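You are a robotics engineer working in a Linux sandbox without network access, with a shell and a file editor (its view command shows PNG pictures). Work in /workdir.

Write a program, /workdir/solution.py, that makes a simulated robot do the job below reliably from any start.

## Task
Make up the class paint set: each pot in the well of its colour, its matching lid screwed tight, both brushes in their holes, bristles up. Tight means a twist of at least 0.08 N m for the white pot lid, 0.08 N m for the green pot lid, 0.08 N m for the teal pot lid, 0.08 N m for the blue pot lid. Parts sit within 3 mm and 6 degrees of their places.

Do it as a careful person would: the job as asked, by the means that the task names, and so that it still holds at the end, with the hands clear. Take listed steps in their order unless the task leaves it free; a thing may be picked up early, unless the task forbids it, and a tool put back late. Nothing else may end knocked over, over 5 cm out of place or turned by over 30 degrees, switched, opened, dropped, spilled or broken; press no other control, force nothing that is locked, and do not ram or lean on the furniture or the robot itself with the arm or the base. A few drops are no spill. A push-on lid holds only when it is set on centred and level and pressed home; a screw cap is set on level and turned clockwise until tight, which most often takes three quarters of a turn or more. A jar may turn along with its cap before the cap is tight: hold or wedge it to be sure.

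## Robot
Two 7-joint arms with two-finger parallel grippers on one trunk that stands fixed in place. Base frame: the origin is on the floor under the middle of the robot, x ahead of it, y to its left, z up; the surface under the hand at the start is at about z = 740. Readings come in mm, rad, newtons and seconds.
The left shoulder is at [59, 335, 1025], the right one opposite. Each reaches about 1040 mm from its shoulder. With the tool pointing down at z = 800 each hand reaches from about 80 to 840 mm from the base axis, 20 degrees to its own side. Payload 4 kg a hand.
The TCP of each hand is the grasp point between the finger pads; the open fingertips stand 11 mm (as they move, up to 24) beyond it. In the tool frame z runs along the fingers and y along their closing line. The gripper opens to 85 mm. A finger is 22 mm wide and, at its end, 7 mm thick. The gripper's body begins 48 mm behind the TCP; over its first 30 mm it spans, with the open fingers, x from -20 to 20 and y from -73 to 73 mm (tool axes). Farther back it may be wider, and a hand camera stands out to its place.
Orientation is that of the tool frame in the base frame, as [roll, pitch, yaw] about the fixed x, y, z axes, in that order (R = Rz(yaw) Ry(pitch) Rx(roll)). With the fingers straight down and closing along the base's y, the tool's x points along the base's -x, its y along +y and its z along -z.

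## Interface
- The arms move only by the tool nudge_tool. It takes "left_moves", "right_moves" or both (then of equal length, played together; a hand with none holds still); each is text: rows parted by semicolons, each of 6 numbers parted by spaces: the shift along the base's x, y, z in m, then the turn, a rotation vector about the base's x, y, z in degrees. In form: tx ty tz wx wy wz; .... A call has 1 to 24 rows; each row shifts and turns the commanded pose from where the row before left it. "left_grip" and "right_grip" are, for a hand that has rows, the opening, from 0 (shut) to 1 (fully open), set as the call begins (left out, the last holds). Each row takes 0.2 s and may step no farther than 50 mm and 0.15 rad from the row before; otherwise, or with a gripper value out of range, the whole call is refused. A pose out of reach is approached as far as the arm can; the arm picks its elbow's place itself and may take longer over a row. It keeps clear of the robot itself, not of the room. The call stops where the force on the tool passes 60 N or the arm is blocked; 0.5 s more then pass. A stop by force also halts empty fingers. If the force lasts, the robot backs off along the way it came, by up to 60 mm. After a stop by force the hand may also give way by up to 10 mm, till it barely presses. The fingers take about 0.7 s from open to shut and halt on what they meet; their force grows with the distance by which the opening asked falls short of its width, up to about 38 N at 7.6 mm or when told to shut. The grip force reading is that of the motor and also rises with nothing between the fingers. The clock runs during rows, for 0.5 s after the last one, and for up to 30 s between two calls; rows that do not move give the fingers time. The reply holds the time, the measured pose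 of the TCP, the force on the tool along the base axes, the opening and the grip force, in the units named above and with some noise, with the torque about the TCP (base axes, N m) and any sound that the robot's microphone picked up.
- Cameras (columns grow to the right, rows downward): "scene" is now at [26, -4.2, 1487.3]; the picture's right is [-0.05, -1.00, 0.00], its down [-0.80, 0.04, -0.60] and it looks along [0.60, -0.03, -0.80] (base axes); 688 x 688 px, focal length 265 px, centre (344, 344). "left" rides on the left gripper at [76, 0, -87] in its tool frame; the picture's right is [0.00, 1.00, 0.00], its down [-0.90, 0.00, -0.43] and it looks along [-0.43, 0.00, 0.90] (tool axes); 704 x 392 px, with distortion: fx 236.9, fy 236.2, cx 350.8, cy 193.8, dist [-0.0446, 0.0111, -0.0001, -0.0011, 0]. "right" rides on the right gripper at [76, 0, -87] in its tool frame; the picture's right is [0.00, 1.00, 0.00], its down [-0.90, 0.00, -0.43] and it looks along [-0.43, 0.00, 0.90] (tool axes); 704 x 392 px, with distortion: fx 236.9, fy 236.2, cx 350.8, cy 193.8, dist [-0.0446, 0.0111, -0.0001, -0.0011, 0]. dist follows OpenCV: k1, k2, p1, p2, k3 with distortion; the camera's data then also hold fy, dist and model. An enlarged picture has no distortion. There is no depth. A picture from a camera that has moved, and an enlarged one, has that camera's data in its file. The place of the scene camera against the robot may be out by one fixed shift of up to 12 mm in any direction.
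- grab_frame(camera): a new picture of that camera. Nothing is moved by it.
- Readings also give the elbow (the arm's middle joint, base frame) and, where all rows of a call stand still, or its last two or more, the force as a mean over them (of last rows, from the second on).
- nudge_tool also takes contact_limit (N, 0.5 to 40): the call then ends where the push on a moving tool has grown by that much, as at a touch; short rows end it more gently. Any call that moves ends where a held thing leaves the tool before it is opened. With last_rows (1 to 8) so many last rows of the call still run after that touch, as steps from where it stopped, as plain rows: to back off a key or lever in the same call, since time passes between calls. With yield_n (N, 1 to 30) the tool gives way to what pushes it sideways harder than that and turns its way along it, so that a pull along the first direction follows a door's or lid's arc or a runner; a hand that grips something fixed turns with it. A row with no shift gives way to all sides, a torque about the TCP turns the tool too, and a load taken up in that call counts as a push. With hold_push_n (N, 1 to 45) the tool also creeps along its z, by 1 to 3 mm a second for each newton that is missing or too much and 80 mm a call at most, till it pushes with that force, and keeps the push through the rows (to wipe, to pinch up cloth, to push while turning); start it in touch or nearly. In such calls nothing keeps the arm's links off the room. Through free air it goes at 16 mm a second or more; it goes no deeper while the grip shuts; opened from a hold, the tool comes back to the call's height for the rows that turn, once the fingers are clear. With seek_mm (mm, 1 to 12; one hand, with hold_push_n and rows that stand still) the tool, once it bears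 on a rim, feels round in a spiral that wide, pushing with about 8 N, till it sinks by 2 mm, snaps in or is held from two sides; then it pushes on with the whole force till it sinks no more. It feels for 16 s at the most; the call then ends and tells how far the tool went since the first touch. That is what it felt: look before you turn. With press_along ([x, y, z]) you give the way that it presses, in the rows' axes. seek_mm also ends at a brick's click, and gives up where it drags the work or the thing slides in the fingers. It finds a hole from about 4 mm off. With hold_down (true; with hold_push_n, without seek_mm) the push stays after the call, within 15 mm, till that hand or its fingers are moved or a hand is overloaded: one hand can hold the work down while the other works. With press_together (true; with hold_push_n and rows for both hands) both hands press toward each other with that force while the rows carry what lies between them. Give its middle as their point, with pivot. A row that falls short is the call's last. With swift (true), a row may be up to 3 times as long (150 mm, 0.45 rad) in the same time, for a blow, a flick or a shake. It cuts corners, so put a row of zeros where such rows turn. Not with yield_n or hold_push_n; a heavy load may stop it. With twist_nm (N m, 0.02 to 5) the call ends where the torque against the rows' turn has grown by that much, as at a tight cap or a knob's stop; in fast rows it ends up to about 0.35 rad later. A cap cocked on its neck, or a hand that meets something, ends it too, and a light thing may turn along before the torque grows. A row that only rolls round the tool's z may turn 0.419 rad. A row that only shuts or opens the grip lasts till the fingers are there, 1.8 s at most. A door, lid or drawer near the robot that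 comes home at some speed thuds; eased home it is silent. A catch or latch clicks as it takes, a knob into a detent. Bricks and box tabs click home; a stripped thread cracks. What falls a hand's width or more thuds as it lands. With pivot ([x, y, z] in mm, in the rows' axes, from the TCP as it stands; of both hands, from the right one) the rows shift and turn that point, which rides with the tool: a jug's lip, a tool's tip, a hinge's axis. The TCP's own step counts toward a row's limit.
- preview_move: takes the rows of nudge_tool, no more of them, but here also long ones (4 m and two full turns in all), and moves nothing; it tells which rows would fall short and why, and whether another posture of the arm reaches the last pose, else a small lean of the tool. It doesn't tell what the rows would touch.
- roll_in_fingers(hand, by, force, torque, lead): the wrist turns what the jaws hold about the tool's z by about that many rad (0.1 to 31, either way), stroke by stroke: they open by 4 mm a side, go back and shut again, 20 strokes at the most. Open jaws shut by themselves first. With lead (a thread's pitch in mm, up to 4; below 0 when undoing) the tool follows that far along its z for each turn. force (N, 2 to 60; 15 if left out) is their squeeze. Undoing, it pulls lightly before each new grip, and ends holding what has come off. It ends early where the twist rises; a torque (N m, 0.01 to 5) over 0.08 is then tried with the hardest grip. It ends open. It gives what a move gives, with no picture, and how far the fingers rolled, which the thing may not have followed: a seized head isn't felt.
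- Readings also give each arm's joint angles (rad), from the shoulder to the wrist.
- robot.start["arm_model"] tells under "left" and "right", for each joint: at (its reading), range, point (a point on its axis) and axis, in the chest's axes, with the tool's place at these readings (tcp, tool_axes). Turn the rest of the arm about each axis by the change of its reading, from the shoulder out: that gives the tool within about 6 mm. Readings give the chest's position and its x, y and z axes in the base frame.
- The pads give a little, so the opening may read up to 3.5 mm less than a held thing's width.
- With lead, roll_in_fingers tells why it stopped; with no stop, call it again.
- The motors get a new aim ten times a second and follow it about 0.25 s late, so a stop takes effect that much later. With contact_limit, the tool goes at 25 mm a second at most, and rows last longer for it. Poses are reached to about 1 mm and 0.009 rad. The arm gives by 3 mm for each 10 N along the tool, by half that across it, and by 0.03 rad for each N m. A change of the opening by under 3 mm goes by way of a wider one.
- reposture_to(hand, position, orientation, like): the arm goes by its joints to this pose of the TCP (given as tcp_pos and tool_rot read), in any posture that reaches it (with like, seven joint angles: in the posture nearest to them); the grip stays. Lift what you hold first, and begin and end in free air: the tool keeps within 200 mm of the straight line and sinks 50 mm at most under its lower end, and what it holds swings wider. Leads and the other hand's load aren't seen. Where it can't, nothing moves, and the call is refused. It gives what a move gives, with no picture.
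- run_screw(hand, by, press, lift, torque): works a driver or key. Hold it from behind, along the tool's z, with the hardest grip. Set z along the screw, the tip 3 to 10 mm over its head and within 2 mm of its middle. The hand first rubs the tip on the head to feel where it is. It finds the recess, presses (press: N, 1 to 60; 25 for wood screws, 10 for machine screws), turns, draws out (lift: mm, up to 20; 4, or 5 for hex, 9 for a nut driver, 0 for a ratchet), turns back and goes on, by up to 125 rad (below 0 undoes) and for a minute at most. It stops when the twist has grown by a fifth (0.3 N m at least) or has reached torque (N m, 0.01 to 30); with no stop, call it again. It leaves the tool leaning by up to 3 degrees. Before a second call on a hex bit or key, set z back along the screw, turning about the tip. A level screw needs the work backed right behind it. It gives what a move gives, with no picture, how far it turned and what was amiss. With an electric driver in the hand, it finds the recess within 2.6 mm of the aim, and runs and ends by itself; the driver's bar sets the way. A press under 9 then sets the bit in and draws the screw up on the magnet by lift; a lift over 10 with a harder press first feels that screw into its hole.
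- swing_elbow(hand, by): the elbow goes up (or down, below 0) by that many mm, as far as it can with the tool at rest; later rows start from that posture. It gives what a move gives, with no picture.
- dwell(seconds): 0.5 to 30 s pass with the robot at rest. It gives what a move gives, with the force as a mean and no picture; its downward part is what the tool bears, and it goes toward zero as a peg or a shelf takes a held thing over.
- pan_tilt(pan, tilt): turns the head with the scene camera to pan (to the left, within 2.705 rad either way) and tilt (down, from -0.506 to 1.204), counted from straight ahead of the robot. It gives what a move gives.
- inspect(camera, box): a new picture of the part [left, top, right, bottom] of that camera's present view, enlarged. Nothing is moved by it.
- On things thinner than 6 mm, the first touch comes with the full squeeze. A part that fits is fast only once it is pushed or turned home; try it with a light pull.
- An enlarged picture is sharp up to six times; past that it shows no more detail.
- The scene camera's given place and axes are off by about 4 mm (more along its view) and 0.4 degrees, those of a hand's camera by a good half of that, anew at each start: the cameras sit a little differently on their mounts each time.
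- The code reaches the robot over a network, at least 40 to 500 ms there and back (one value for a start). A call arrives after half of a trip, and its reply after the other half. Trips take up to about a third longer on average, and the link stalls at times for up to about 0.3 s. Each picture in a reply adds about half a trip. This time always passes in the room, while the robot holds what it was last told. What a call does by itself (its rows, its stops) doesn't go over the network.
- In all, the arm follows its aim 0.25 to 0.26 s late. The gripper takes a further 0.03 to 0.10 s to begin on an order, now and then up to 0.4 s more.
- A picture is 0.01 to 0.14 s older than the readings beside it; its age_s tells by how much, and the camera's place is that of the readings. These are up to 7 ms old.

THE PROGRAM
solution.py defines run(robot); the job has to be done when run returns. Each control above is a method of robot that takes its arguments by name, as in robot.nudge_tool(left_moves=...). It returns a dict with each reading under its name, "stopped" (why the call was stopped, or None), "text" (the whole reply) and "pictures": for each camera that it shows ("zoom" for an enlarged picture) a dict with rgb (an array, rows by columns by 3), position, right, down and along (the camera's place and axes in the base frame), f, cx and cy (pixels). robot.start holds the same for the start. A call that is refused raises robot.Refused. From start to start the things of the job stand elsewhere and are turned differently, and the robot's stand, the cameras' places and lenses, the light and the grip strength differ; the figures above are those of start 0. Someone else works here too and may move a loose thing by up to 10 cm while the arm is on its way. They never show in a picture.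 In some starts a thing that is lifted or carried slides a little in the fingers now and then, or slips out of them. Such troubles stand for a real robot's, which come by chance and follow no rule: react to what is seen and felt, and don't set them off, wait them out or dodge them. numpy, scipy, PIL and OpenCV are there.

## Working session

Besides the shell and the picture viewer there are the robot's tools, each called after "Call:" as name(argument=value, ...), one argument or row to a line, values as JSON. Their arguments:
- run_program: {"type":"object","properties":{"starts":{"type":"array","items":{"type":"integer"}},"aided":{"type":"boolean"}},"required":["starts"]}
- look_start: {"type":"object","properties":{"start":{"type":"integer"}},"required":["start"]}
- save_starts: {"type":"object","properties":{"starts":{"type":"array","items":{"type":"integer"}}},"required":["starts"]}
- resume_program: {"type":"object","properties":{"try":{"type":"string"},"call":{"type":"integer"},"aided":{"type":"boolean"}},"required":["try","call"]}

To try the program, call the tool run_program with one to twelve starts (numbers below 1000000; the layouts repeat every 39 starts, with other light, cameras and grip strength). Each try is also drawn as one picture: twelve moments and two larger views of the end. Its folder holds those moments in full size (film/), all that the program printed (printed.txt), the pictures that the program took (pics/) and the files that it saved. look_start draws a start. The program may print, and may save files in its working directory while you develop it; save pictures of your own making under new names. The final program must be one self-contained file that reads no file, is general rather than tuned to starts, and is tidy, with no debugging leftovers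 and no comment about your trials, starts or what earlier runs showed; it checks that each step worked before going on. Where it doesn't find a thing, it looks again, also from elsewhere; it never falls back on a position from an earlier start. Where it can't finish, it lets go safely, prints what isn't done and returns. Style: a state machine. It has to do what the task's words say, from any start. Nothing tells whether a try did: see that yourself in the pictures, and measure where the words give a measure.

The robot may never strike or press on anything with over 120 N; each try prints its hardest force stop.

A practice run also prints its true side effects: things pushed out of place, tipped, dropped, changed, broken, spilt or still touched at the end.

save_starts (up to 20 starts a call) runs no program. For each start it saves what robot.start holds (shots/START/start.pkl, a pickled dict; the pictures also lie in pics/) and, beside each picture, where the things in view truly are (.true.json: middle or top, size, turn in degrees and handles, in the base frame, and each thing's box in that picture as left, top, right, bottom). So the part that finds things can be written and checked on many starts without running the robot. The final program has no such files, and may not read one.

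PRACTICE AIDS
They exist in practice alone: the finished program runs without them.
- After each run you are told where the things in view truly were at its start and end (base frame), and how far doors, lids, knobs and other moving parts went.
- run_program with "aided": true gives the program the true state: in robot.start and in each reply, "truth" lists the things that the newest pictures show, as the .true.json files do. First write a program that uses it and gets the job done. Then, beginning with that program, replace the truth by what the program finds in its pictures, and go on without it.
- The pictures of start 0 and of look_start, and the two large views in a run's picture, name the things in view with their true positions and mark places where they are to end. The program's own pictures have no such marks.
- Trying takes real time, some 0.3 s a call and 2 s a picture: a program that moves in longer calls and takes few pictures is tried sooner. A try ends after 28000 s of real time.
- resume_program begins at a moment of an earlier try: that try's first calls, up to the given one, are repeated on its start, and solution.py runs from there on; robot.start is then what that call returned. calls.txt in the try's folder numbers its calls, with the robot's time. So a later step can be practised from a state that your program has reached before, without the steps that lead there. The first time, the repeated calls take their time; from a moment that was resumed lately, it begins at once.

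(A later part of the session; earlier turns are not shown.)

Call:
run_program(
  starts=[114,115,116,117,118,119,120,121,122,123,124,125],
  aided=false,
)

```text
start 114: the program ran to its end; ended at 947 s after 624 calls; force stops 0; side effects: none; picture: runs/027_start114/film.png
truly, at the start (base frame, mm): paint pot holder middle [541.0, 70.0, 754.0], turned 7.0 degrees; white enamel pot middle [447.0, 259.0, 758.0], turned -12.0 degrees; green enamel pot middle [713.0, 227.0, 778.0], turned -85.0 degrees; teal enamel pot middle [648.0, 173.0, 768.0], turned -175.0 degrees; blue enamel pot middle [637.0, 436.0, 766.0], turned 96.0 degrees; chubby yellow brush middle [692.0, -303.0, 821.0], turned -92.0 degrees; chubby yellow brush middle [695.0, -233.0, 821.0], turned -92.0 degrees; white pot lid middle [665.0, -133.0, 746.0], turned 160.0 degrees; green pot lid middle [601.0, -61.0, 746.0], turned 12.0 degrees; teal pot lid middle [570.0, -236.0, 764.0], turned -6.0 degrees; blue pot lid middle [560.0, -415.0, 746.0], turned -31.0 degrees; pot board middle [608.0, 305.0, 746.0], turned -90.0 degrees; lid board middle [613.0, -271.0, 749.0], turned -92.0 degrees; leaflet middle [865.0, 15.0, 873.0], turned -90.0 degrees
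truly, at the end (base frame, mm): paint pot holder middle [542.0, 70.0, 754.0], turned 7.0 degrees; white enamel pot middle [445.0, 45.0, 778.0], turned 6.0 degrees; green enamel pot middle [510.0, 53.0, 778.0], turned -84.0 degrees; teal enamel pot middle [576.0, 62.0, 778.0], turned 95.0 degrees; blue enamel pot middle [641.0, 70.0, 778.0], turned 96.0 degrees; chubby yellow brush middle [602.0, 121.0, 827.0], turned -50.0 degrees; chubby yellow brush middle [471.0, 105.0, 827.0], turned -52.0 degrees; white pot lid middle [445.0, 45.0, 801.0], turned -20.0 degrees; green pot lid middle [510.0, 53.0, 801.0], turned -165.0 degrees; teal pot lid middle [576.0, 62.0, 801.0], turned -167.0 degrees; blue pot lid middle [641.0, 70.0, 801.0], turned -159.0 degrees; pot board middle [608.0, 305.0, 746.0], turned -90.0 degrees; lid board middle [613.0, -271.0, 749.0], turned -92.0 degrees
pick, green pot: it has moved

start 115: the program ran to its end; ended at 920 s after 569 calls; force stops 0; side effects: none; picture: runs/027_start115/film.png
truly, at the start (base frame, mm): paint pot holder middle [592.0, 6.0, 754.0], turned -99.0 degrees; white enamel pot middle [605.0, 378.0, 778.0], turned -162.0 degrees; green enamel pot middle [620.0, 266.0, 778.0], turned 116.0 degrees; teal enamel pot middle [449.0, 292.0, 766.0], turned -118.0 degrees; blue enamel pot middle [598.0, 178.0, 758.0], turned 38.0 degrees; chubby yellow brush middle [676.0, -301.0, 821.0], turned -78.0 degrees; chubby yellow brush middle [661.0, -232.0, 821.0], turned -78.0 degrees; white pot lid middle [517.0, -416.0, 756.0], turned 2.0 degrees; green pot lid middle [728.0, -75.0, 746.0], turned 173.0 degrees; teal pot lid middle [693.0, -354.0, 764.0], turned 117.0 degrees; blue pot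 lid middle [441.0, -111.0, 746.0], turned 150.0 degrees; lid board middle [592.0, -289.0, 749.0], turned -78.0 degrees; pot board middle [616.0, 308.0, 746.0], turned -91.0 degrees; orange t-shirt middle [867.0, -359.0, 781.0], its own corners (two of the hem, then the upper outer ends) [[849.0, -390.0, 745.0], [855.0, -331.0, 746.0], [838.0, -263.0, 745.0], [902.0, -422.0, 745.0]], the middle of its top edge [860.0, -325.0, 802.0], 16% lying open; grey shirt basket middle [863.0, -350.0, 770.0], turned -90.0 degrees
truly, at the end (base frame, mm): paint pot holder middle [592.0, 6.0, 754.0], turned -99.0 degrees; white enamel pot middle [595.0, 106.0, 778.0], turned 169.0 degrees; green enamel pot middle [585.0, 40.0, 778.0], turned 80.0 degrees; teal enamel pot middle [575.0, -25.0, 778.0], turned -101.0 degrees; blue enamel pot middle [565.0, -90.0, 778.0], turned 79.0 degrees; chubby yellow brush middle [625.0, -67.0, 827.0], turned -60.0 degrees; chubby yellow brush middle [646.0, 64.0, 827.0], turned -45.0 degrees; white pot lid middle [595.0, 106.0, 801.0], turned -51.0 degrees; green pot lid middle [585.0, 40.0, 801.0], turned -136.0 degrees; teal pot lid middle [575.0, -25.0, 801.0], turned 7.0 degrees; blue pot lid middle [565.0, -90.0, 801.0], turned -40.0 degrees; pot board middle [616.0, 308.0, 746.0], turned -91.0 degrees; lid board middle [592.0, -289.0, 749.0], turned -78.0 degrees

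start 116: the program ran to its end; ended at 1044 s after 593 calls; force stops 0; side effects: none; picture: runs/027_start116/film.png
truly, at the start (base frame, mm): paint pot holder middle [598.0, 20.0, 754.0], turned -90.0 degrees; white enamel pot middle [727.0, 97.0, 766.0], turned -73.0 degrees; green enamel pot middle [640.0, 189.0, 758.0], turned 178.0 degrees; teal enamel pot middle [611.0, 328.0, 778.0], turned -140.0 degrees; blue enamel pot middle [484.0, 186.0, 766.0], turned 161.0 degrees; chubby yellow brush middle [707.0, -309.0, 821.0], turned -96.0 degrees; chubby yellow brush middle [714.0, -239.0, 821.0], turned -96.0 degrees; white pot lid middle [446.0, -66.0, 746.0], turned -54.0 degrees; green pot lid middle [475.0, -127.0, 746.0], turned -80.0 degrees; teal pot lid middle [576.0, -317.0, 764.0], turned -5.0 degrees; blue pot lid middle [695.0, -18.0, 746.0], turned 84.0 degrees; pot board middle [609.0, 316.0, 746.0], turned -87.0 degrees; lid board middle [630.0, -271.0, 749.0], turned -96.0 degrees; teal t-shirt middle [869.0, 404.0, 777.0], its own corners (two of the hem, then the upper outer ends) [[804.0, 401.0, 745.0], [859.0, 396.0, 746.0], [905.0, 305.0, 745.0], [816.0, 477.0, 745.0]], the middle of its top edge [936.0, 392.0, 746.0], 18% lying open; cream shirt basket middle [863.0, 390.0, 770.0], turned -90.0 degrees
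truly, at the end (base frame, mm): paint pot holder middle [598.0, 20.0, 754.0], turned -90.0 degrees; white enamel pot middle [586.0, 119.0, 778.0], turned -92.0 degrees; green enamel pot middle [586.0, 53.0, 778.0], turned -2.0 degrees; teal enamel pot middle [586.0, -13.0, 778.0], turned -92.0 degrees; blue enamel pot middle [586.0, -79.0, 778.0], turned 178.0 degrees; chubby yellow brush middle [641.0, -47.0, 827.0], turned -61.0 degrees; chubby yellow brush middle [642.0, 85.0, 827.0], turned -71.0 degrees; white pot lid middle [586.0, 119.0, 801.0], turned 159.0 degrees; green pot lid middle [586.0, 53.0, 801.0], turned 121.0 degrees; teal pot lid middle [586.0, -13.0, 801.0], turned -165.0 degrees; blue pot lid middle [586.0, -79.0, 801.0], turned -82.0 degrees; pot board middle [609.0, 316.0, 746.0], turned -87.0 degrees; lid board middle [630.0, -271.0, 749.0], turned -96.0 degrees
pick, teal pot: it has moved

start 117: the program ran to its end; ended at 1094 s after 547 calls; force stops 0; side effects: none; picture: runs/027_start117/film.png
truly, at the start (base frame, mm): paint pot holder middle [598.0, -80.0, 754.0], turned -90.0 degrees; white enamel pot middle [469.0, 42.0, 766.0], turned -166.0 degrees; green enamel pot middle [716.0, 173.0, 778.0], turned -135.0 degrees; teal enamel pot middle [711.0, 32.0, 766.0], turned -26.0 degrees; blue enamel pot middle [564.0, 347.0, 766.0], turned 41.0 degrees; chubby yellow brush middle [658.0, -410.0, 821.0], turned -89.0 degrees; chubby yellow brush middle [657.0, -340.0, 821.0], turned -89.0 degrees; white pot lid middle [443.0, -19.0, 746.0], turned -129.0 degrees; green pot lid middle [495.0, -118.0, 746.0], turned -20.0 degrees; teal pot lid middle [466.0, -262.0, 746.0], turned -172.0 degrees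; blue pot lid middle [713.0, -104.0, 746.0], turned -133.0 degrees; pot board middle [627.0, 184.0, 746.0], turned -92.0 degrees; lid board middle [577.0, -381.0, 749.0], turned -89.0 degrees; leaflet middle [858.0, -104.0, 873.0], turned -90.0 degrees; teal t-shirt middle [869.0, 304.0, 777.0], its own corners (two of the hem, then the upper outer ends) [[804.0, 302.0, 745.0], [858.0, 296.0, 746.0], [905.0, 205.0, 745.0], [816.0, 377.0, 745.0]], the middle of its top edge [936.0, 292.0, 746.0], 18% lying open
truly, at the end (base frame, mm): paint pot holder middle [598.0, -80.0, 754.0], turned -90.0 degrees; white enamel pot middle [586.0, 19.0, 778.0], turned 178.0 degrees; green enamel pot middle [586.0, -47.0, 778.0], turned -92.0 degrees; teal enamel pot middle [586.0, -113.0, 778.0], turned -92.0 degrees; blue enamel pot middle [586.0, -179.0, 778.0], turned -2.0 degrees; chubby yellow brush middle [642.0, -14.0, 827.0], turned -56.0 degrees; chubby yellow brush middle [642.0, -146.0, 827.0], turned -74.0 degrees; white pot lid middle [586.0, 19.0, 801.0], turned 55.0 degrees; green pot lid middle [586.0, -47.0, 801.0], turned 164.0 degrees; teal pot lid middle [586.0, -113.0, 801.0], turned 68.0 degrees; blue pot lid middle [586.0, -179.0, 801.0], turned -91.0 degrees; lid board middle [577.0, -381.0, 749.0], turned -89.0 degrees; pot board middle [627.0, 184.0, 746.0], turned -92.0 degrees; orange t-shirt middle [867.0, -458.0, 781.0], its own corners (two of the hem, then the upper outer ends) [[849.0, -490.0, 745.0], [856.0, -430.0, 746.0], [838.0, -362.0, 745.0], [902.0, -522.0, 745.0]], the middle of its top edge [860.0, -425.0, 802.0], 16% lying open

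start 118: the program ran to its end; ended at 1116 s after 598 calls; force stops 0; side effects: none; picture: runs/027_start118/film.png
truly, at the start (base frame, mm): paint pot holder middle [534.0, 12.0, 754.0], turned 166.0 degrees; white enamel pot middle [650.0, 223.0, 778.0], turned 80.0 degrees; green enamel pot middle [505.0, 384.0, 766.0], turned -40.0 degrees; teal enamel pot middle [457.0, 156.0, 766.0], turned 25.0 degrees; blue enamel pot middle [561.0, 317.0, 778.0], turned 2.0 degrees; chubby yellow brush middle [688.0, -345.0, 821.0], turned -90.0 degrees; chubby yellow brush middle [688.0, -275.0, 821.0], turned -90.0 degrees; white pot lid middle [471.0, -281.0, 746.0], turned -71.0 degrees; green pot lid middle [672.0, -448.0, 746.0], turned -179.0 degrees; teal pot lid middle [498.0, -417.0, 756.0], turned 159.0 degrees; blue pot lid middle [605.0, -187.0, 746.0], turned -123.0 degrees; pot board middle [597.0, 250.0, 746.0], turned -95.0 degrees; lid board middle [608.0, -315.0, 749.0], turned -90.0 degrees; leaflet middle [859.0, -10.0, 873.0], turned -87.0 degrees
truly, at the end (base frame, mm): paint pot holder middle [534.0, 12.0, 754.0], turned 166.0 degrees; white enamel pot middle [633.0, 0.0, 778.0], turned 74.0 degrees; green enamel pot middle [569.0, 16.0, 778.0], turned -106.0 degrees; teal enamel pot middle [505.0, 32.0, 778.0], turned 74.0 degrees; blue enamel pot middle [441.0, 48.0, 778.0], turned -16.0 degrees; chubby yellow brush middle [459.0, -14.0, 827.0], turned -59.0 degrees; chubby yellow brush middle [588.0, -47.0, 827.0], turned -64.0 degrees; white pot lid middle [633.0, 0.0, 801.0], turned 129.0 degrees; green pot lid middle [569.0, 16.0, 801.0], turned 86.0 degrees; teal pot lid middle [505.0, 32.0, 801.0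], turned 157.0 degrees; blue pot lid middle [441.0, 48.0, 801.0], turned 38.0 degrees; lid board middle [608.0, -315.0, 749.0], turned -90.0 degrees; pot board middle [597.0, 250.0, 746.0], turned -95.0 degrees
carry, white pot: it is not in the fingers
pick, white pot: it has moved

start 119: the program ran to its end; ended at 841 s after 580 calls; force stops 0; side effects: none; picture: runs/027_start119/film.png
truly, at the start (base frame, mm): paint pot holder middle [589.0, -6.0, 754.0], turned -92.0 degrees; white enamel pot middle [476.0, 99.0, 766.0], turned -10.0 degrees; green enamel pot middle [624.0, 346.0, 778.0], turned -70.0 degrees; teal enamel pot middle [688.0, 265.0, 778.0], turned 8.0 degrees; blue enamel pot middle [445.0, 390.0, 758.0], turned -98.0 degrees; chubby yellow brush middle [688.0, -295.0, 821.0], turned -90.0 degrees; chubby yellow brush middle [688.0, -225.0, 821.0], turned -90.0 degrees; white pot lid middle [714.0, 45.0, 746.0], turned 128.0 degrees; green pot lid middle [509.0, -192.0, 764.0], turned -84.0 degrees; teal pot lid middle [450.0, -286.0, 746.0], turned -166.0 degrees; blue pot lid middle [544.0, -410.0, 746.0], turned -139.0 degrees; lid board middle [608.0, -265.0, 749.0], turned -90.0 degrees; pot board middle [608.0, 305.0, 746.0], turned -90.0 degrees
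truly, at the end (base frame, mm): paint pot holder middle [589.0, -6.0, 754.0], turned -92.0 degrees; white enamel pot middle [580.0, 94.0, 778.0], turned -4.0 degrees; green enamel pot middle [578.0, 28.0, 778.0], turned -93.0 degrees; teal enamel pot middle [576.0, -38.0, 778.0], turned -3.0 degrees; blue enamel pot middle [574.0, -104.0, 778.0], turned 177.0 degrees; chubby yellow brush middle [634.0, 60.0, 827.0], turned -69.0 degrees; chubby yellow brush middle [630.0, -72.0, 827.0], turned -77.0 degrees; white pot lid middle [580.0, 94.0, 801.0], turned -36.0 degrees; green pot lid middle [578.0, 28.0, 801.0], turned 99.0 degrees; teal pot lid middle [576.0, -38.0, 801.0], turned 39.0 degrees; blue pot lid middle [574.0, -104.0, 801.0], turned 70.0 degrees; pot board middle [608.0, 305.0, 746.0], turned -90.0 degrees; lid board middle [608.0, -265.0, 749.0], turned -90.0 degrees

start 120: the program ran to its end; ended at 1141 s after 610 calls; force stops 0; side effects: none; picture: runs/027_start120/film.png
truly, at the start (base frame, mm): paint pot holder middle [598.0, 70.0, 754.0], turned -90.0 degrees; white enamel pot middle [448.0, 104.0, 766.0], turned 161.0 degrees; green enamel pot middle [644.0, 344.0, 778.0], turned -173.0 degrees; teal enamel pot middle [518.0, 454.0, 778.0], turned 140.0 degrees; blue enamel pot middle [701.0, 88.0, 766.0], turned 115.0 degrees; chubby yellow brush middle [699.0, -240.0, 821.0], turned -94.0 degrees; chubby yellow brush middle [704.0, -170.0, 821.0], turned -94.0 degrees; white pot lid middle [466.0, 19.0, 746.0], turned -16.0 degrees; green pot lid middle [732.0, -135.0, 764.0], turned 85.0 degrees; teal pot lid middle [447.0, -192.0, 746.0], turned -20.0 degrees; blue pot lid middle [507.0, -115.0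, 757.0], turned -95.0 degrees; pot board middle [606.0, 359.0, 746.0], turned -99.0 degrees; lid board middle [621.0, -204.0, 749.0], turned -94.0 degrees
truly, at the end (base frame, mm): paint pot holder middle [598.0, 70.0, 754.0], turned -90.0 degrees; white enamel pot middle [586.0, 169.0, 778.0], turned 179.0 degrees; green enamel pot middle [586.0, 103.0, 778.0], turned 178.0 degrees; teal enamel pot middle [586.0, 37.0, 778.0], turned -2.0 degrees; blue enamel pot middle [586.0, -29.0, 778.0], turned 88.0 degrees; chubby yellow brush middle [642.0, 4.0, 827.0], turned -75.0 degrees; chubby yellow brush middle [642.0, 136.0, 827.0], turned -65.0 degrees; white pot lid middle [586.0, 169.0, 801.0], turned -168.0 degrees; green pot lid middle [586.0, 103.0, 801.0], turned 6.0 degrees; teal pot lid middle [586.0, 37.0, 801.0], turned 168.0 degrees; blue pot lid middle [586.0, -29.0, 801.0], turned 17.0 degrees; pot board middle [606.0, 359.0, 746.0], turned -99.0 degrees; lid board middle [621.0, -204.0, 749.0], turned -94.0 degrees
carry, teal pot: stopped in row 12 (left hand): the held thing left the tool; the commanded pose is now the measured one
pick, blue pot: it has moved
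carry, teal lid: it is not in the fingers

start 121: the program ran to its end; ended at 947 s after 588 calls; force stops 0; side effects: none; picture: runs/027_start121/film.png
truly, at the start (base frame, mm): paint pot holder middle [560.0, 63.0, 754.0], turned 12.0 degrees; white enamel pot middle [522.0, 453.0, 766.0], turned -165.0 degrees; green enamel pot middle [514.0, 372.0, 766.0], turned 60.0 degrees; teal enamel pot middle [585.0, 335.0, 778.0], turned 92.0 degrees; blue enamel pot middle [541.0, 212.0, 766.0], turned 112.0 degrees; chubby yellow brush middle [738.0, -245.0, 821.0], turned -90.0 degrees; chubby yellow brush middle [738.0, -175.0, 821.0], turned -90.0 degrees; white pot lid middle [743.0, -126.0, 764.0], turned 123.0 degrees; green pot lid middle [492.0, -290.0, 746.0], turned -61.0 degrees; teal pot lid middle [747.0, -338.0, 746.0], turned -90.0 degrees; blue pot lid middle [659.0, -365.0, 746.0], turned -78.0 degrees; pot board middle [673.0, 368.0, 746.0], turned -94.0 degrees; lid board middle [658.0, -215.0, 749.0], turned -90.0 degrees
truly, at the end (base frame, mm): paint pot holder middle [556.0, 62.0, 754.0], turned 12.0 degrees; white enamel pot middle [463.0, 29.0, 778.0], turned 101.0 degrees; green enamel pot middle [527.0, 43.0, 778.0], turned 101.0 degrees; teal enamel pot middle [591.0, 57.0, 778.0], turned 101.0 degrees; blue enamel pot middle [656.0, 72.0, 778.0], turned 101.0 degrees; chubby yellow brush middle [482.0, 91.0, 827.0], turned -52.0 degrees; chubby yellow brush middle [611.0, 119.0, 827.0], turned -57.0 degrees; white pot lid middle [463.0, 29.0, 801.0], turned -55.0 degrees; green pot lid middle [527.0, 43.0, 801.0], turned 148.0 degrees; teal pot lid middle [591.0, 57.0, 801.0], turned -148.0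 degrees; blue pot lid middle [656.0, 72.0, 801.0], turned -45.0 degrees; pot board middle [673.0, 368.0, 746.0], turned -94.0 degrees; lid board middle [658.0, -215.0, 749.0], turned -90.0 degrees

start 122: the program ran to its end; ended at 1741 s after 1134 calls; force stops 0; side effects: none; picture: runs/027_start122/film.png
truly, at the start (base frame, mm): paint pot holder middle [559.0, 44.0, 754.0], turned -5.0 degrees; white enamel pot middle [752.0, 330.0, 778.0], turned -179.0 degrees; green enamel pot middle [783.0, 236.0, 766.0], turned -12.0 degrees; teal enamel pot middle [499.0, 183.0, 766.0], turned -66.0 degrees; blue enamel pot middle [515.0, 376.0, 766.0], turned -170.0 degrees; chubby yellow brush middle [752.0, -251.0, 821.0], turned -96.0 degrees; chubby yellow brush middle [760.0, -181.0, 821.0], turned -96.0 degrees; white pot lid middle [671.0, -219.0, 764.0], turned 91.0 degrees; green pot lid middle [551.0, -357.0, 746.0], turned 0.0 degrees; teal pot lid middle [718.0, -73.0, 746.0], turned 46.0 degrees; blue pot lid middle [541.0, -251.0, 746.0], turned 105.0 degrees; lid board middle [676.0, -213.0, 749.0], turned -96.0 degrees; pot board middle [658.0, 355.0, 746.0], turned -90.0 degrees
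truly, at the end (base frame, mm): paint pot holder middle [552.0, 44.0, 754.0], turned -5.0 degrees; white enamel pot middle [452.0, 41.0, 778.0], turned 173.0 degrees; green enamel pot middle [518.0, 35.0, 778.0], turned -7.0 degrees; teal enamel pot middle [583.0, 29.0, 778.0], turned -97.0 degrees; blue enamel pot middle [649.0, 23.0, 778.0], turned 173.0 degrees; chubby yellow brush middle [621.0, 81.0, 827.0], turned 132.0 degrees; chubby yellow brush middle [489.0, 94.0, 827.0], turned -35.0 degrees; white pot lid middle [452.0, 41.0, 801.0], turned -56.0 degrees; green pot lid middle [518.0, 35.0, 801.0], turned 158.0 degrees; teal pot lid middle [583.0, 29.0, 801.0], turned 145.0 degrees; blue pot lid middle [649.0, 23.0, 801.0], turned -52.0 degrees; pot board middle [658.0, 355.0, 746.0], turned -90.0 degrees; lid board middle [676.0, -213.0, 749.0], turned -96.0 degrees
insert, teal pot: the holder has moved
pick, teal lid: it has moved
carry, yellow brush: stopped in row 15 (right hand): the held thing left the tool; the commanded pose is now the measured one

start 123: the program ran to its end; ended at 932 s after 642 calls; force stops 0; side effects: none; picture: runs/027_start123/film.png
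truly, at the start (base frame, mm): paint pot holder middle [655.0, 53.0, 754.0], turned -88.0 degrees; white enamel pot middle [508.0, 74.0, 766.0], turned -11.0 degrees; green enamel pot middle [760.0, 396.0, 778.0], turned -110.0 degrees; teal enamel pot middle [485.0, 386.0, 758.0], turned -85.0 degrees; blue enamel pot middle [767.0, 162.0, 766.0], turned 3.0 degrees; chubby yellow brush middle [738.0, -245.0, 821.0], turned -90.0 degrees; chubby yellow brush middle [738.0, -175.0, 821.0], turned -90.0 degrees; white pot lid middle [584.0, -341.0, 746.0], turned 9.0 degrees; green pot lid middle [693.0, -271.0, 764.0], turned -66.0 degrees; teal pot lid middle [762.0, -46.0, 746.0], turned -114.0 degrees; blue pot lid middle [506.0, -62.0, 746.0], turned -125.0 degrees; lid board middle [658.0, -215.0, 749.0], turned -90.0 degrees; pot board middle [663.0, 342.0, 746.0], turned -83.0 degrees
truly, at the end (base frame, mm): paint pot holder middle [655.0, 53.0, 754.0], turned -88.0 degrees; white enamel pot middle [640.0, 152.0, 778.0], turned 0.0 degrees; green enamel pot middle [642.0, 86.0, 778.0], turned -90.0 degrees; teal enamel pot middle [644.0, 20.0, 778.0], turned 180.0 degrees; blue enamel pot middle [646.0, -46.0, 778.0], turned 1.0 degrees; chubby yellow brush middle [697.0, 120.0, 827.0], turned -58.0 degrees; chubby yellow brush middle [701.0, -11.0, 827.0], turned -50.0 degrees; white pot lid middle [640.0, 152.0, 801.0], turned 162.0 degrees; green pot lid middle [642.0, 86.0, 801.0], turned 159.0 degrees; teal pot lid middle [644.0, 20.0, 801.0], turned 77.0 degrees; blue pot lid middle [646.0, -46.0, 801.0], turned 51.0 degrees; pot board middle [663.0, 342.0, 746.0], turned -83.0 degrees; lid board middle [658.0, -215.0, 749.0], turned -90.0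 degrees
pick, green pot: it has moved
carry, teal pot: stopped in row 10 (left hand): the held thing left the tool; the commanded pose is now the measured one

start 124: the program ran to its end; ended at 985 s after 606 calls; force stops 0; side effects: none; picture: runs/027_start124/film.png
truly, at the start (base frame, mm): paint pot holder middle [520.0, -3.0, 754.0], turned 149.0 degrees; white enamel pot middle [785.0, 111.0, 758.0], turned 27.0 degrees; green enamel pot middle [549.0, 286.0, 778.0], turned -36.0 degrees; teal enamel pot middle [563.0, 343.0, 778.0], turned 91.0 degrees; blue enamel pot middle [490.0, 200.0, 758.0], turned -89.0 degrees; chubby yellow brush middle [702.0, -354.0, 821.0], turned -89.0 degrees; chubby yellow brush middle [701.0, -284.0, 821.0], turned -89.0 degrees; white pot lid middle [656.0, -279.0, 764.0], turned -104.0 degrees; green pot lid middle [635.0, -444.0, 757.0], turned 10.0 degrees; teal pot lid middle [685.0, -395.0, 764.0], turned 18.0 degrees; blue pot lid middle [515.0, -428.0, 756.0], turned 142.0 degrees; lid board middle [622.0, -325.0, 749.0], turned -89.0 degrees; pot board middle [658.0, 255.0, 746.0], turned -90.0 degrees; leaflet middle [909.0, -15.0, 873.0], turned -88.0 degrees
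truly, at the end (base frame, mm): paint pot holder middle [520.0, -3.0, 754.0], turned 149.0 degrees; white enamel pot middle [612.0, -43.0, 778.0], turned 58.0 degrees; green enamel pot middle [555.0, -9.0, 778.0], turned -123.0 degrees; teal enamel pot middle [498.0, 24.0, 778.0], turned 58.0 degrees; blue enamel pot middle [441.0, 58.0, 778.0], turned -123.0 degrees; chubby yellow brush middle [441.0, -7.0, 827.0], turned -35.0 degrees; chubby yellow brush middle [554.0, -74.0, 827.0], turned -66.0 degrees; white pot lid middle [612.0, -43.0, 801.0], turned 87.0 degrees; green pot lid middle [555.0, -9.0, 801.0], turned -110.0 degrees; teal pot lid middle [498.0, 24.0, 801.0], turned -137.0 degrees; blue pot lid middle [441.0, 58.0, 801.0], turned 128.0 degrees; lid board middle [622.0, -325.0, 749.0], turned -89.0 degrees; pot board middle [658.0, 255.0, 746.0], turned -90.0 degrees

start 125: the program ran to its end; ended at 1299 s after 807 calls; force stops 0; side effects: none; picture: runs/027_start125/film.png
truly, at the start (base frame, mm): paint pot holder middle [475.0, 53.0, 754.0], turned 156.0 degrees; white enamel pot middle [732.0, 95.0, 766.0], turned -35.0 degrees; green enamel pot middle [573.0, 303.0, 778.0], turned 84.0 degrees; teal enamel pot middle [515.0, 401.0, 778.0], turned 48.0 degrees; blue enamel pot middle [751.0, 313.0, 758.0], turned 75.0 degrees; chubby yellow brush middle [693.0, -267.0, 821.0], turned -94.0 degrees; chubby yellow brush middle [698.0, -197.0, 821.0], turned -94.0 degrees; white pot lid middle [682.0, -40.0, 746.0], turned -85.0 degrees; green pot lid middle [651.0, -250.0, 764.0], turned -157.0 degrees; teal pot lid middle [752.0, -326.0, 746.0], turned -73.0 degrees; blue pot lid middle [610.0, -318.0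, 764.0], turned -172.0 degrees; lid board middle [615.0, -232.0, 749.0], turned -94.0 degrees; pot board middle [598.0, 318.0, 746.0], turned -83.0 degrees
truly, at the end (base frame, mm): paint pot holder middle [475.0, 53.0, 754.0], turned 156.0 degrees; white enamel pot middle [571.0, 23.0, 778.0], turned -116.0 degrees; green enamel pot middle [510.0, 50.0, 778.0], turned 65.0 degrees; teal enamel pot middle [450.0, 77.0, 778.0], turned -26.0 degrees; blue enamel pot middle [390.0, 104.0, 778.0], turned 154.0 degrees; chubby yellow brush middle [517.0, -15.0, 827.0], turned -57.0 degrees; chubby yellow brush middle [398.0, 39.0, 827.0], turned -55.0 degrees; white pot lid middle [571.0, 23.0, 801.0], turned 101.0 degrees; green pot lid middle [510.0, 50.0, 801.0], turned 54.0 degrees; teal pot lid middle [450.0, 77.0, 801.0], turned 74.0 degrees; blue pot lid middle [390.0, 104.0, 801.0], turned -1.0 degrees; pot board middle [598.0, 318.0, 746.0], turned -83.0 degrees; lid board middle [616.0, -232.0, 749.0], turned -94.0 degrees
carry, white pot: it is not in the fingers
pick, white pot: the arm cannot get there
pick, white pot: the arm cannot get there
carry, blue lid: stopped in row 10 (right hand): the held thing left the tool; the commanded pose is now the measured one
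```

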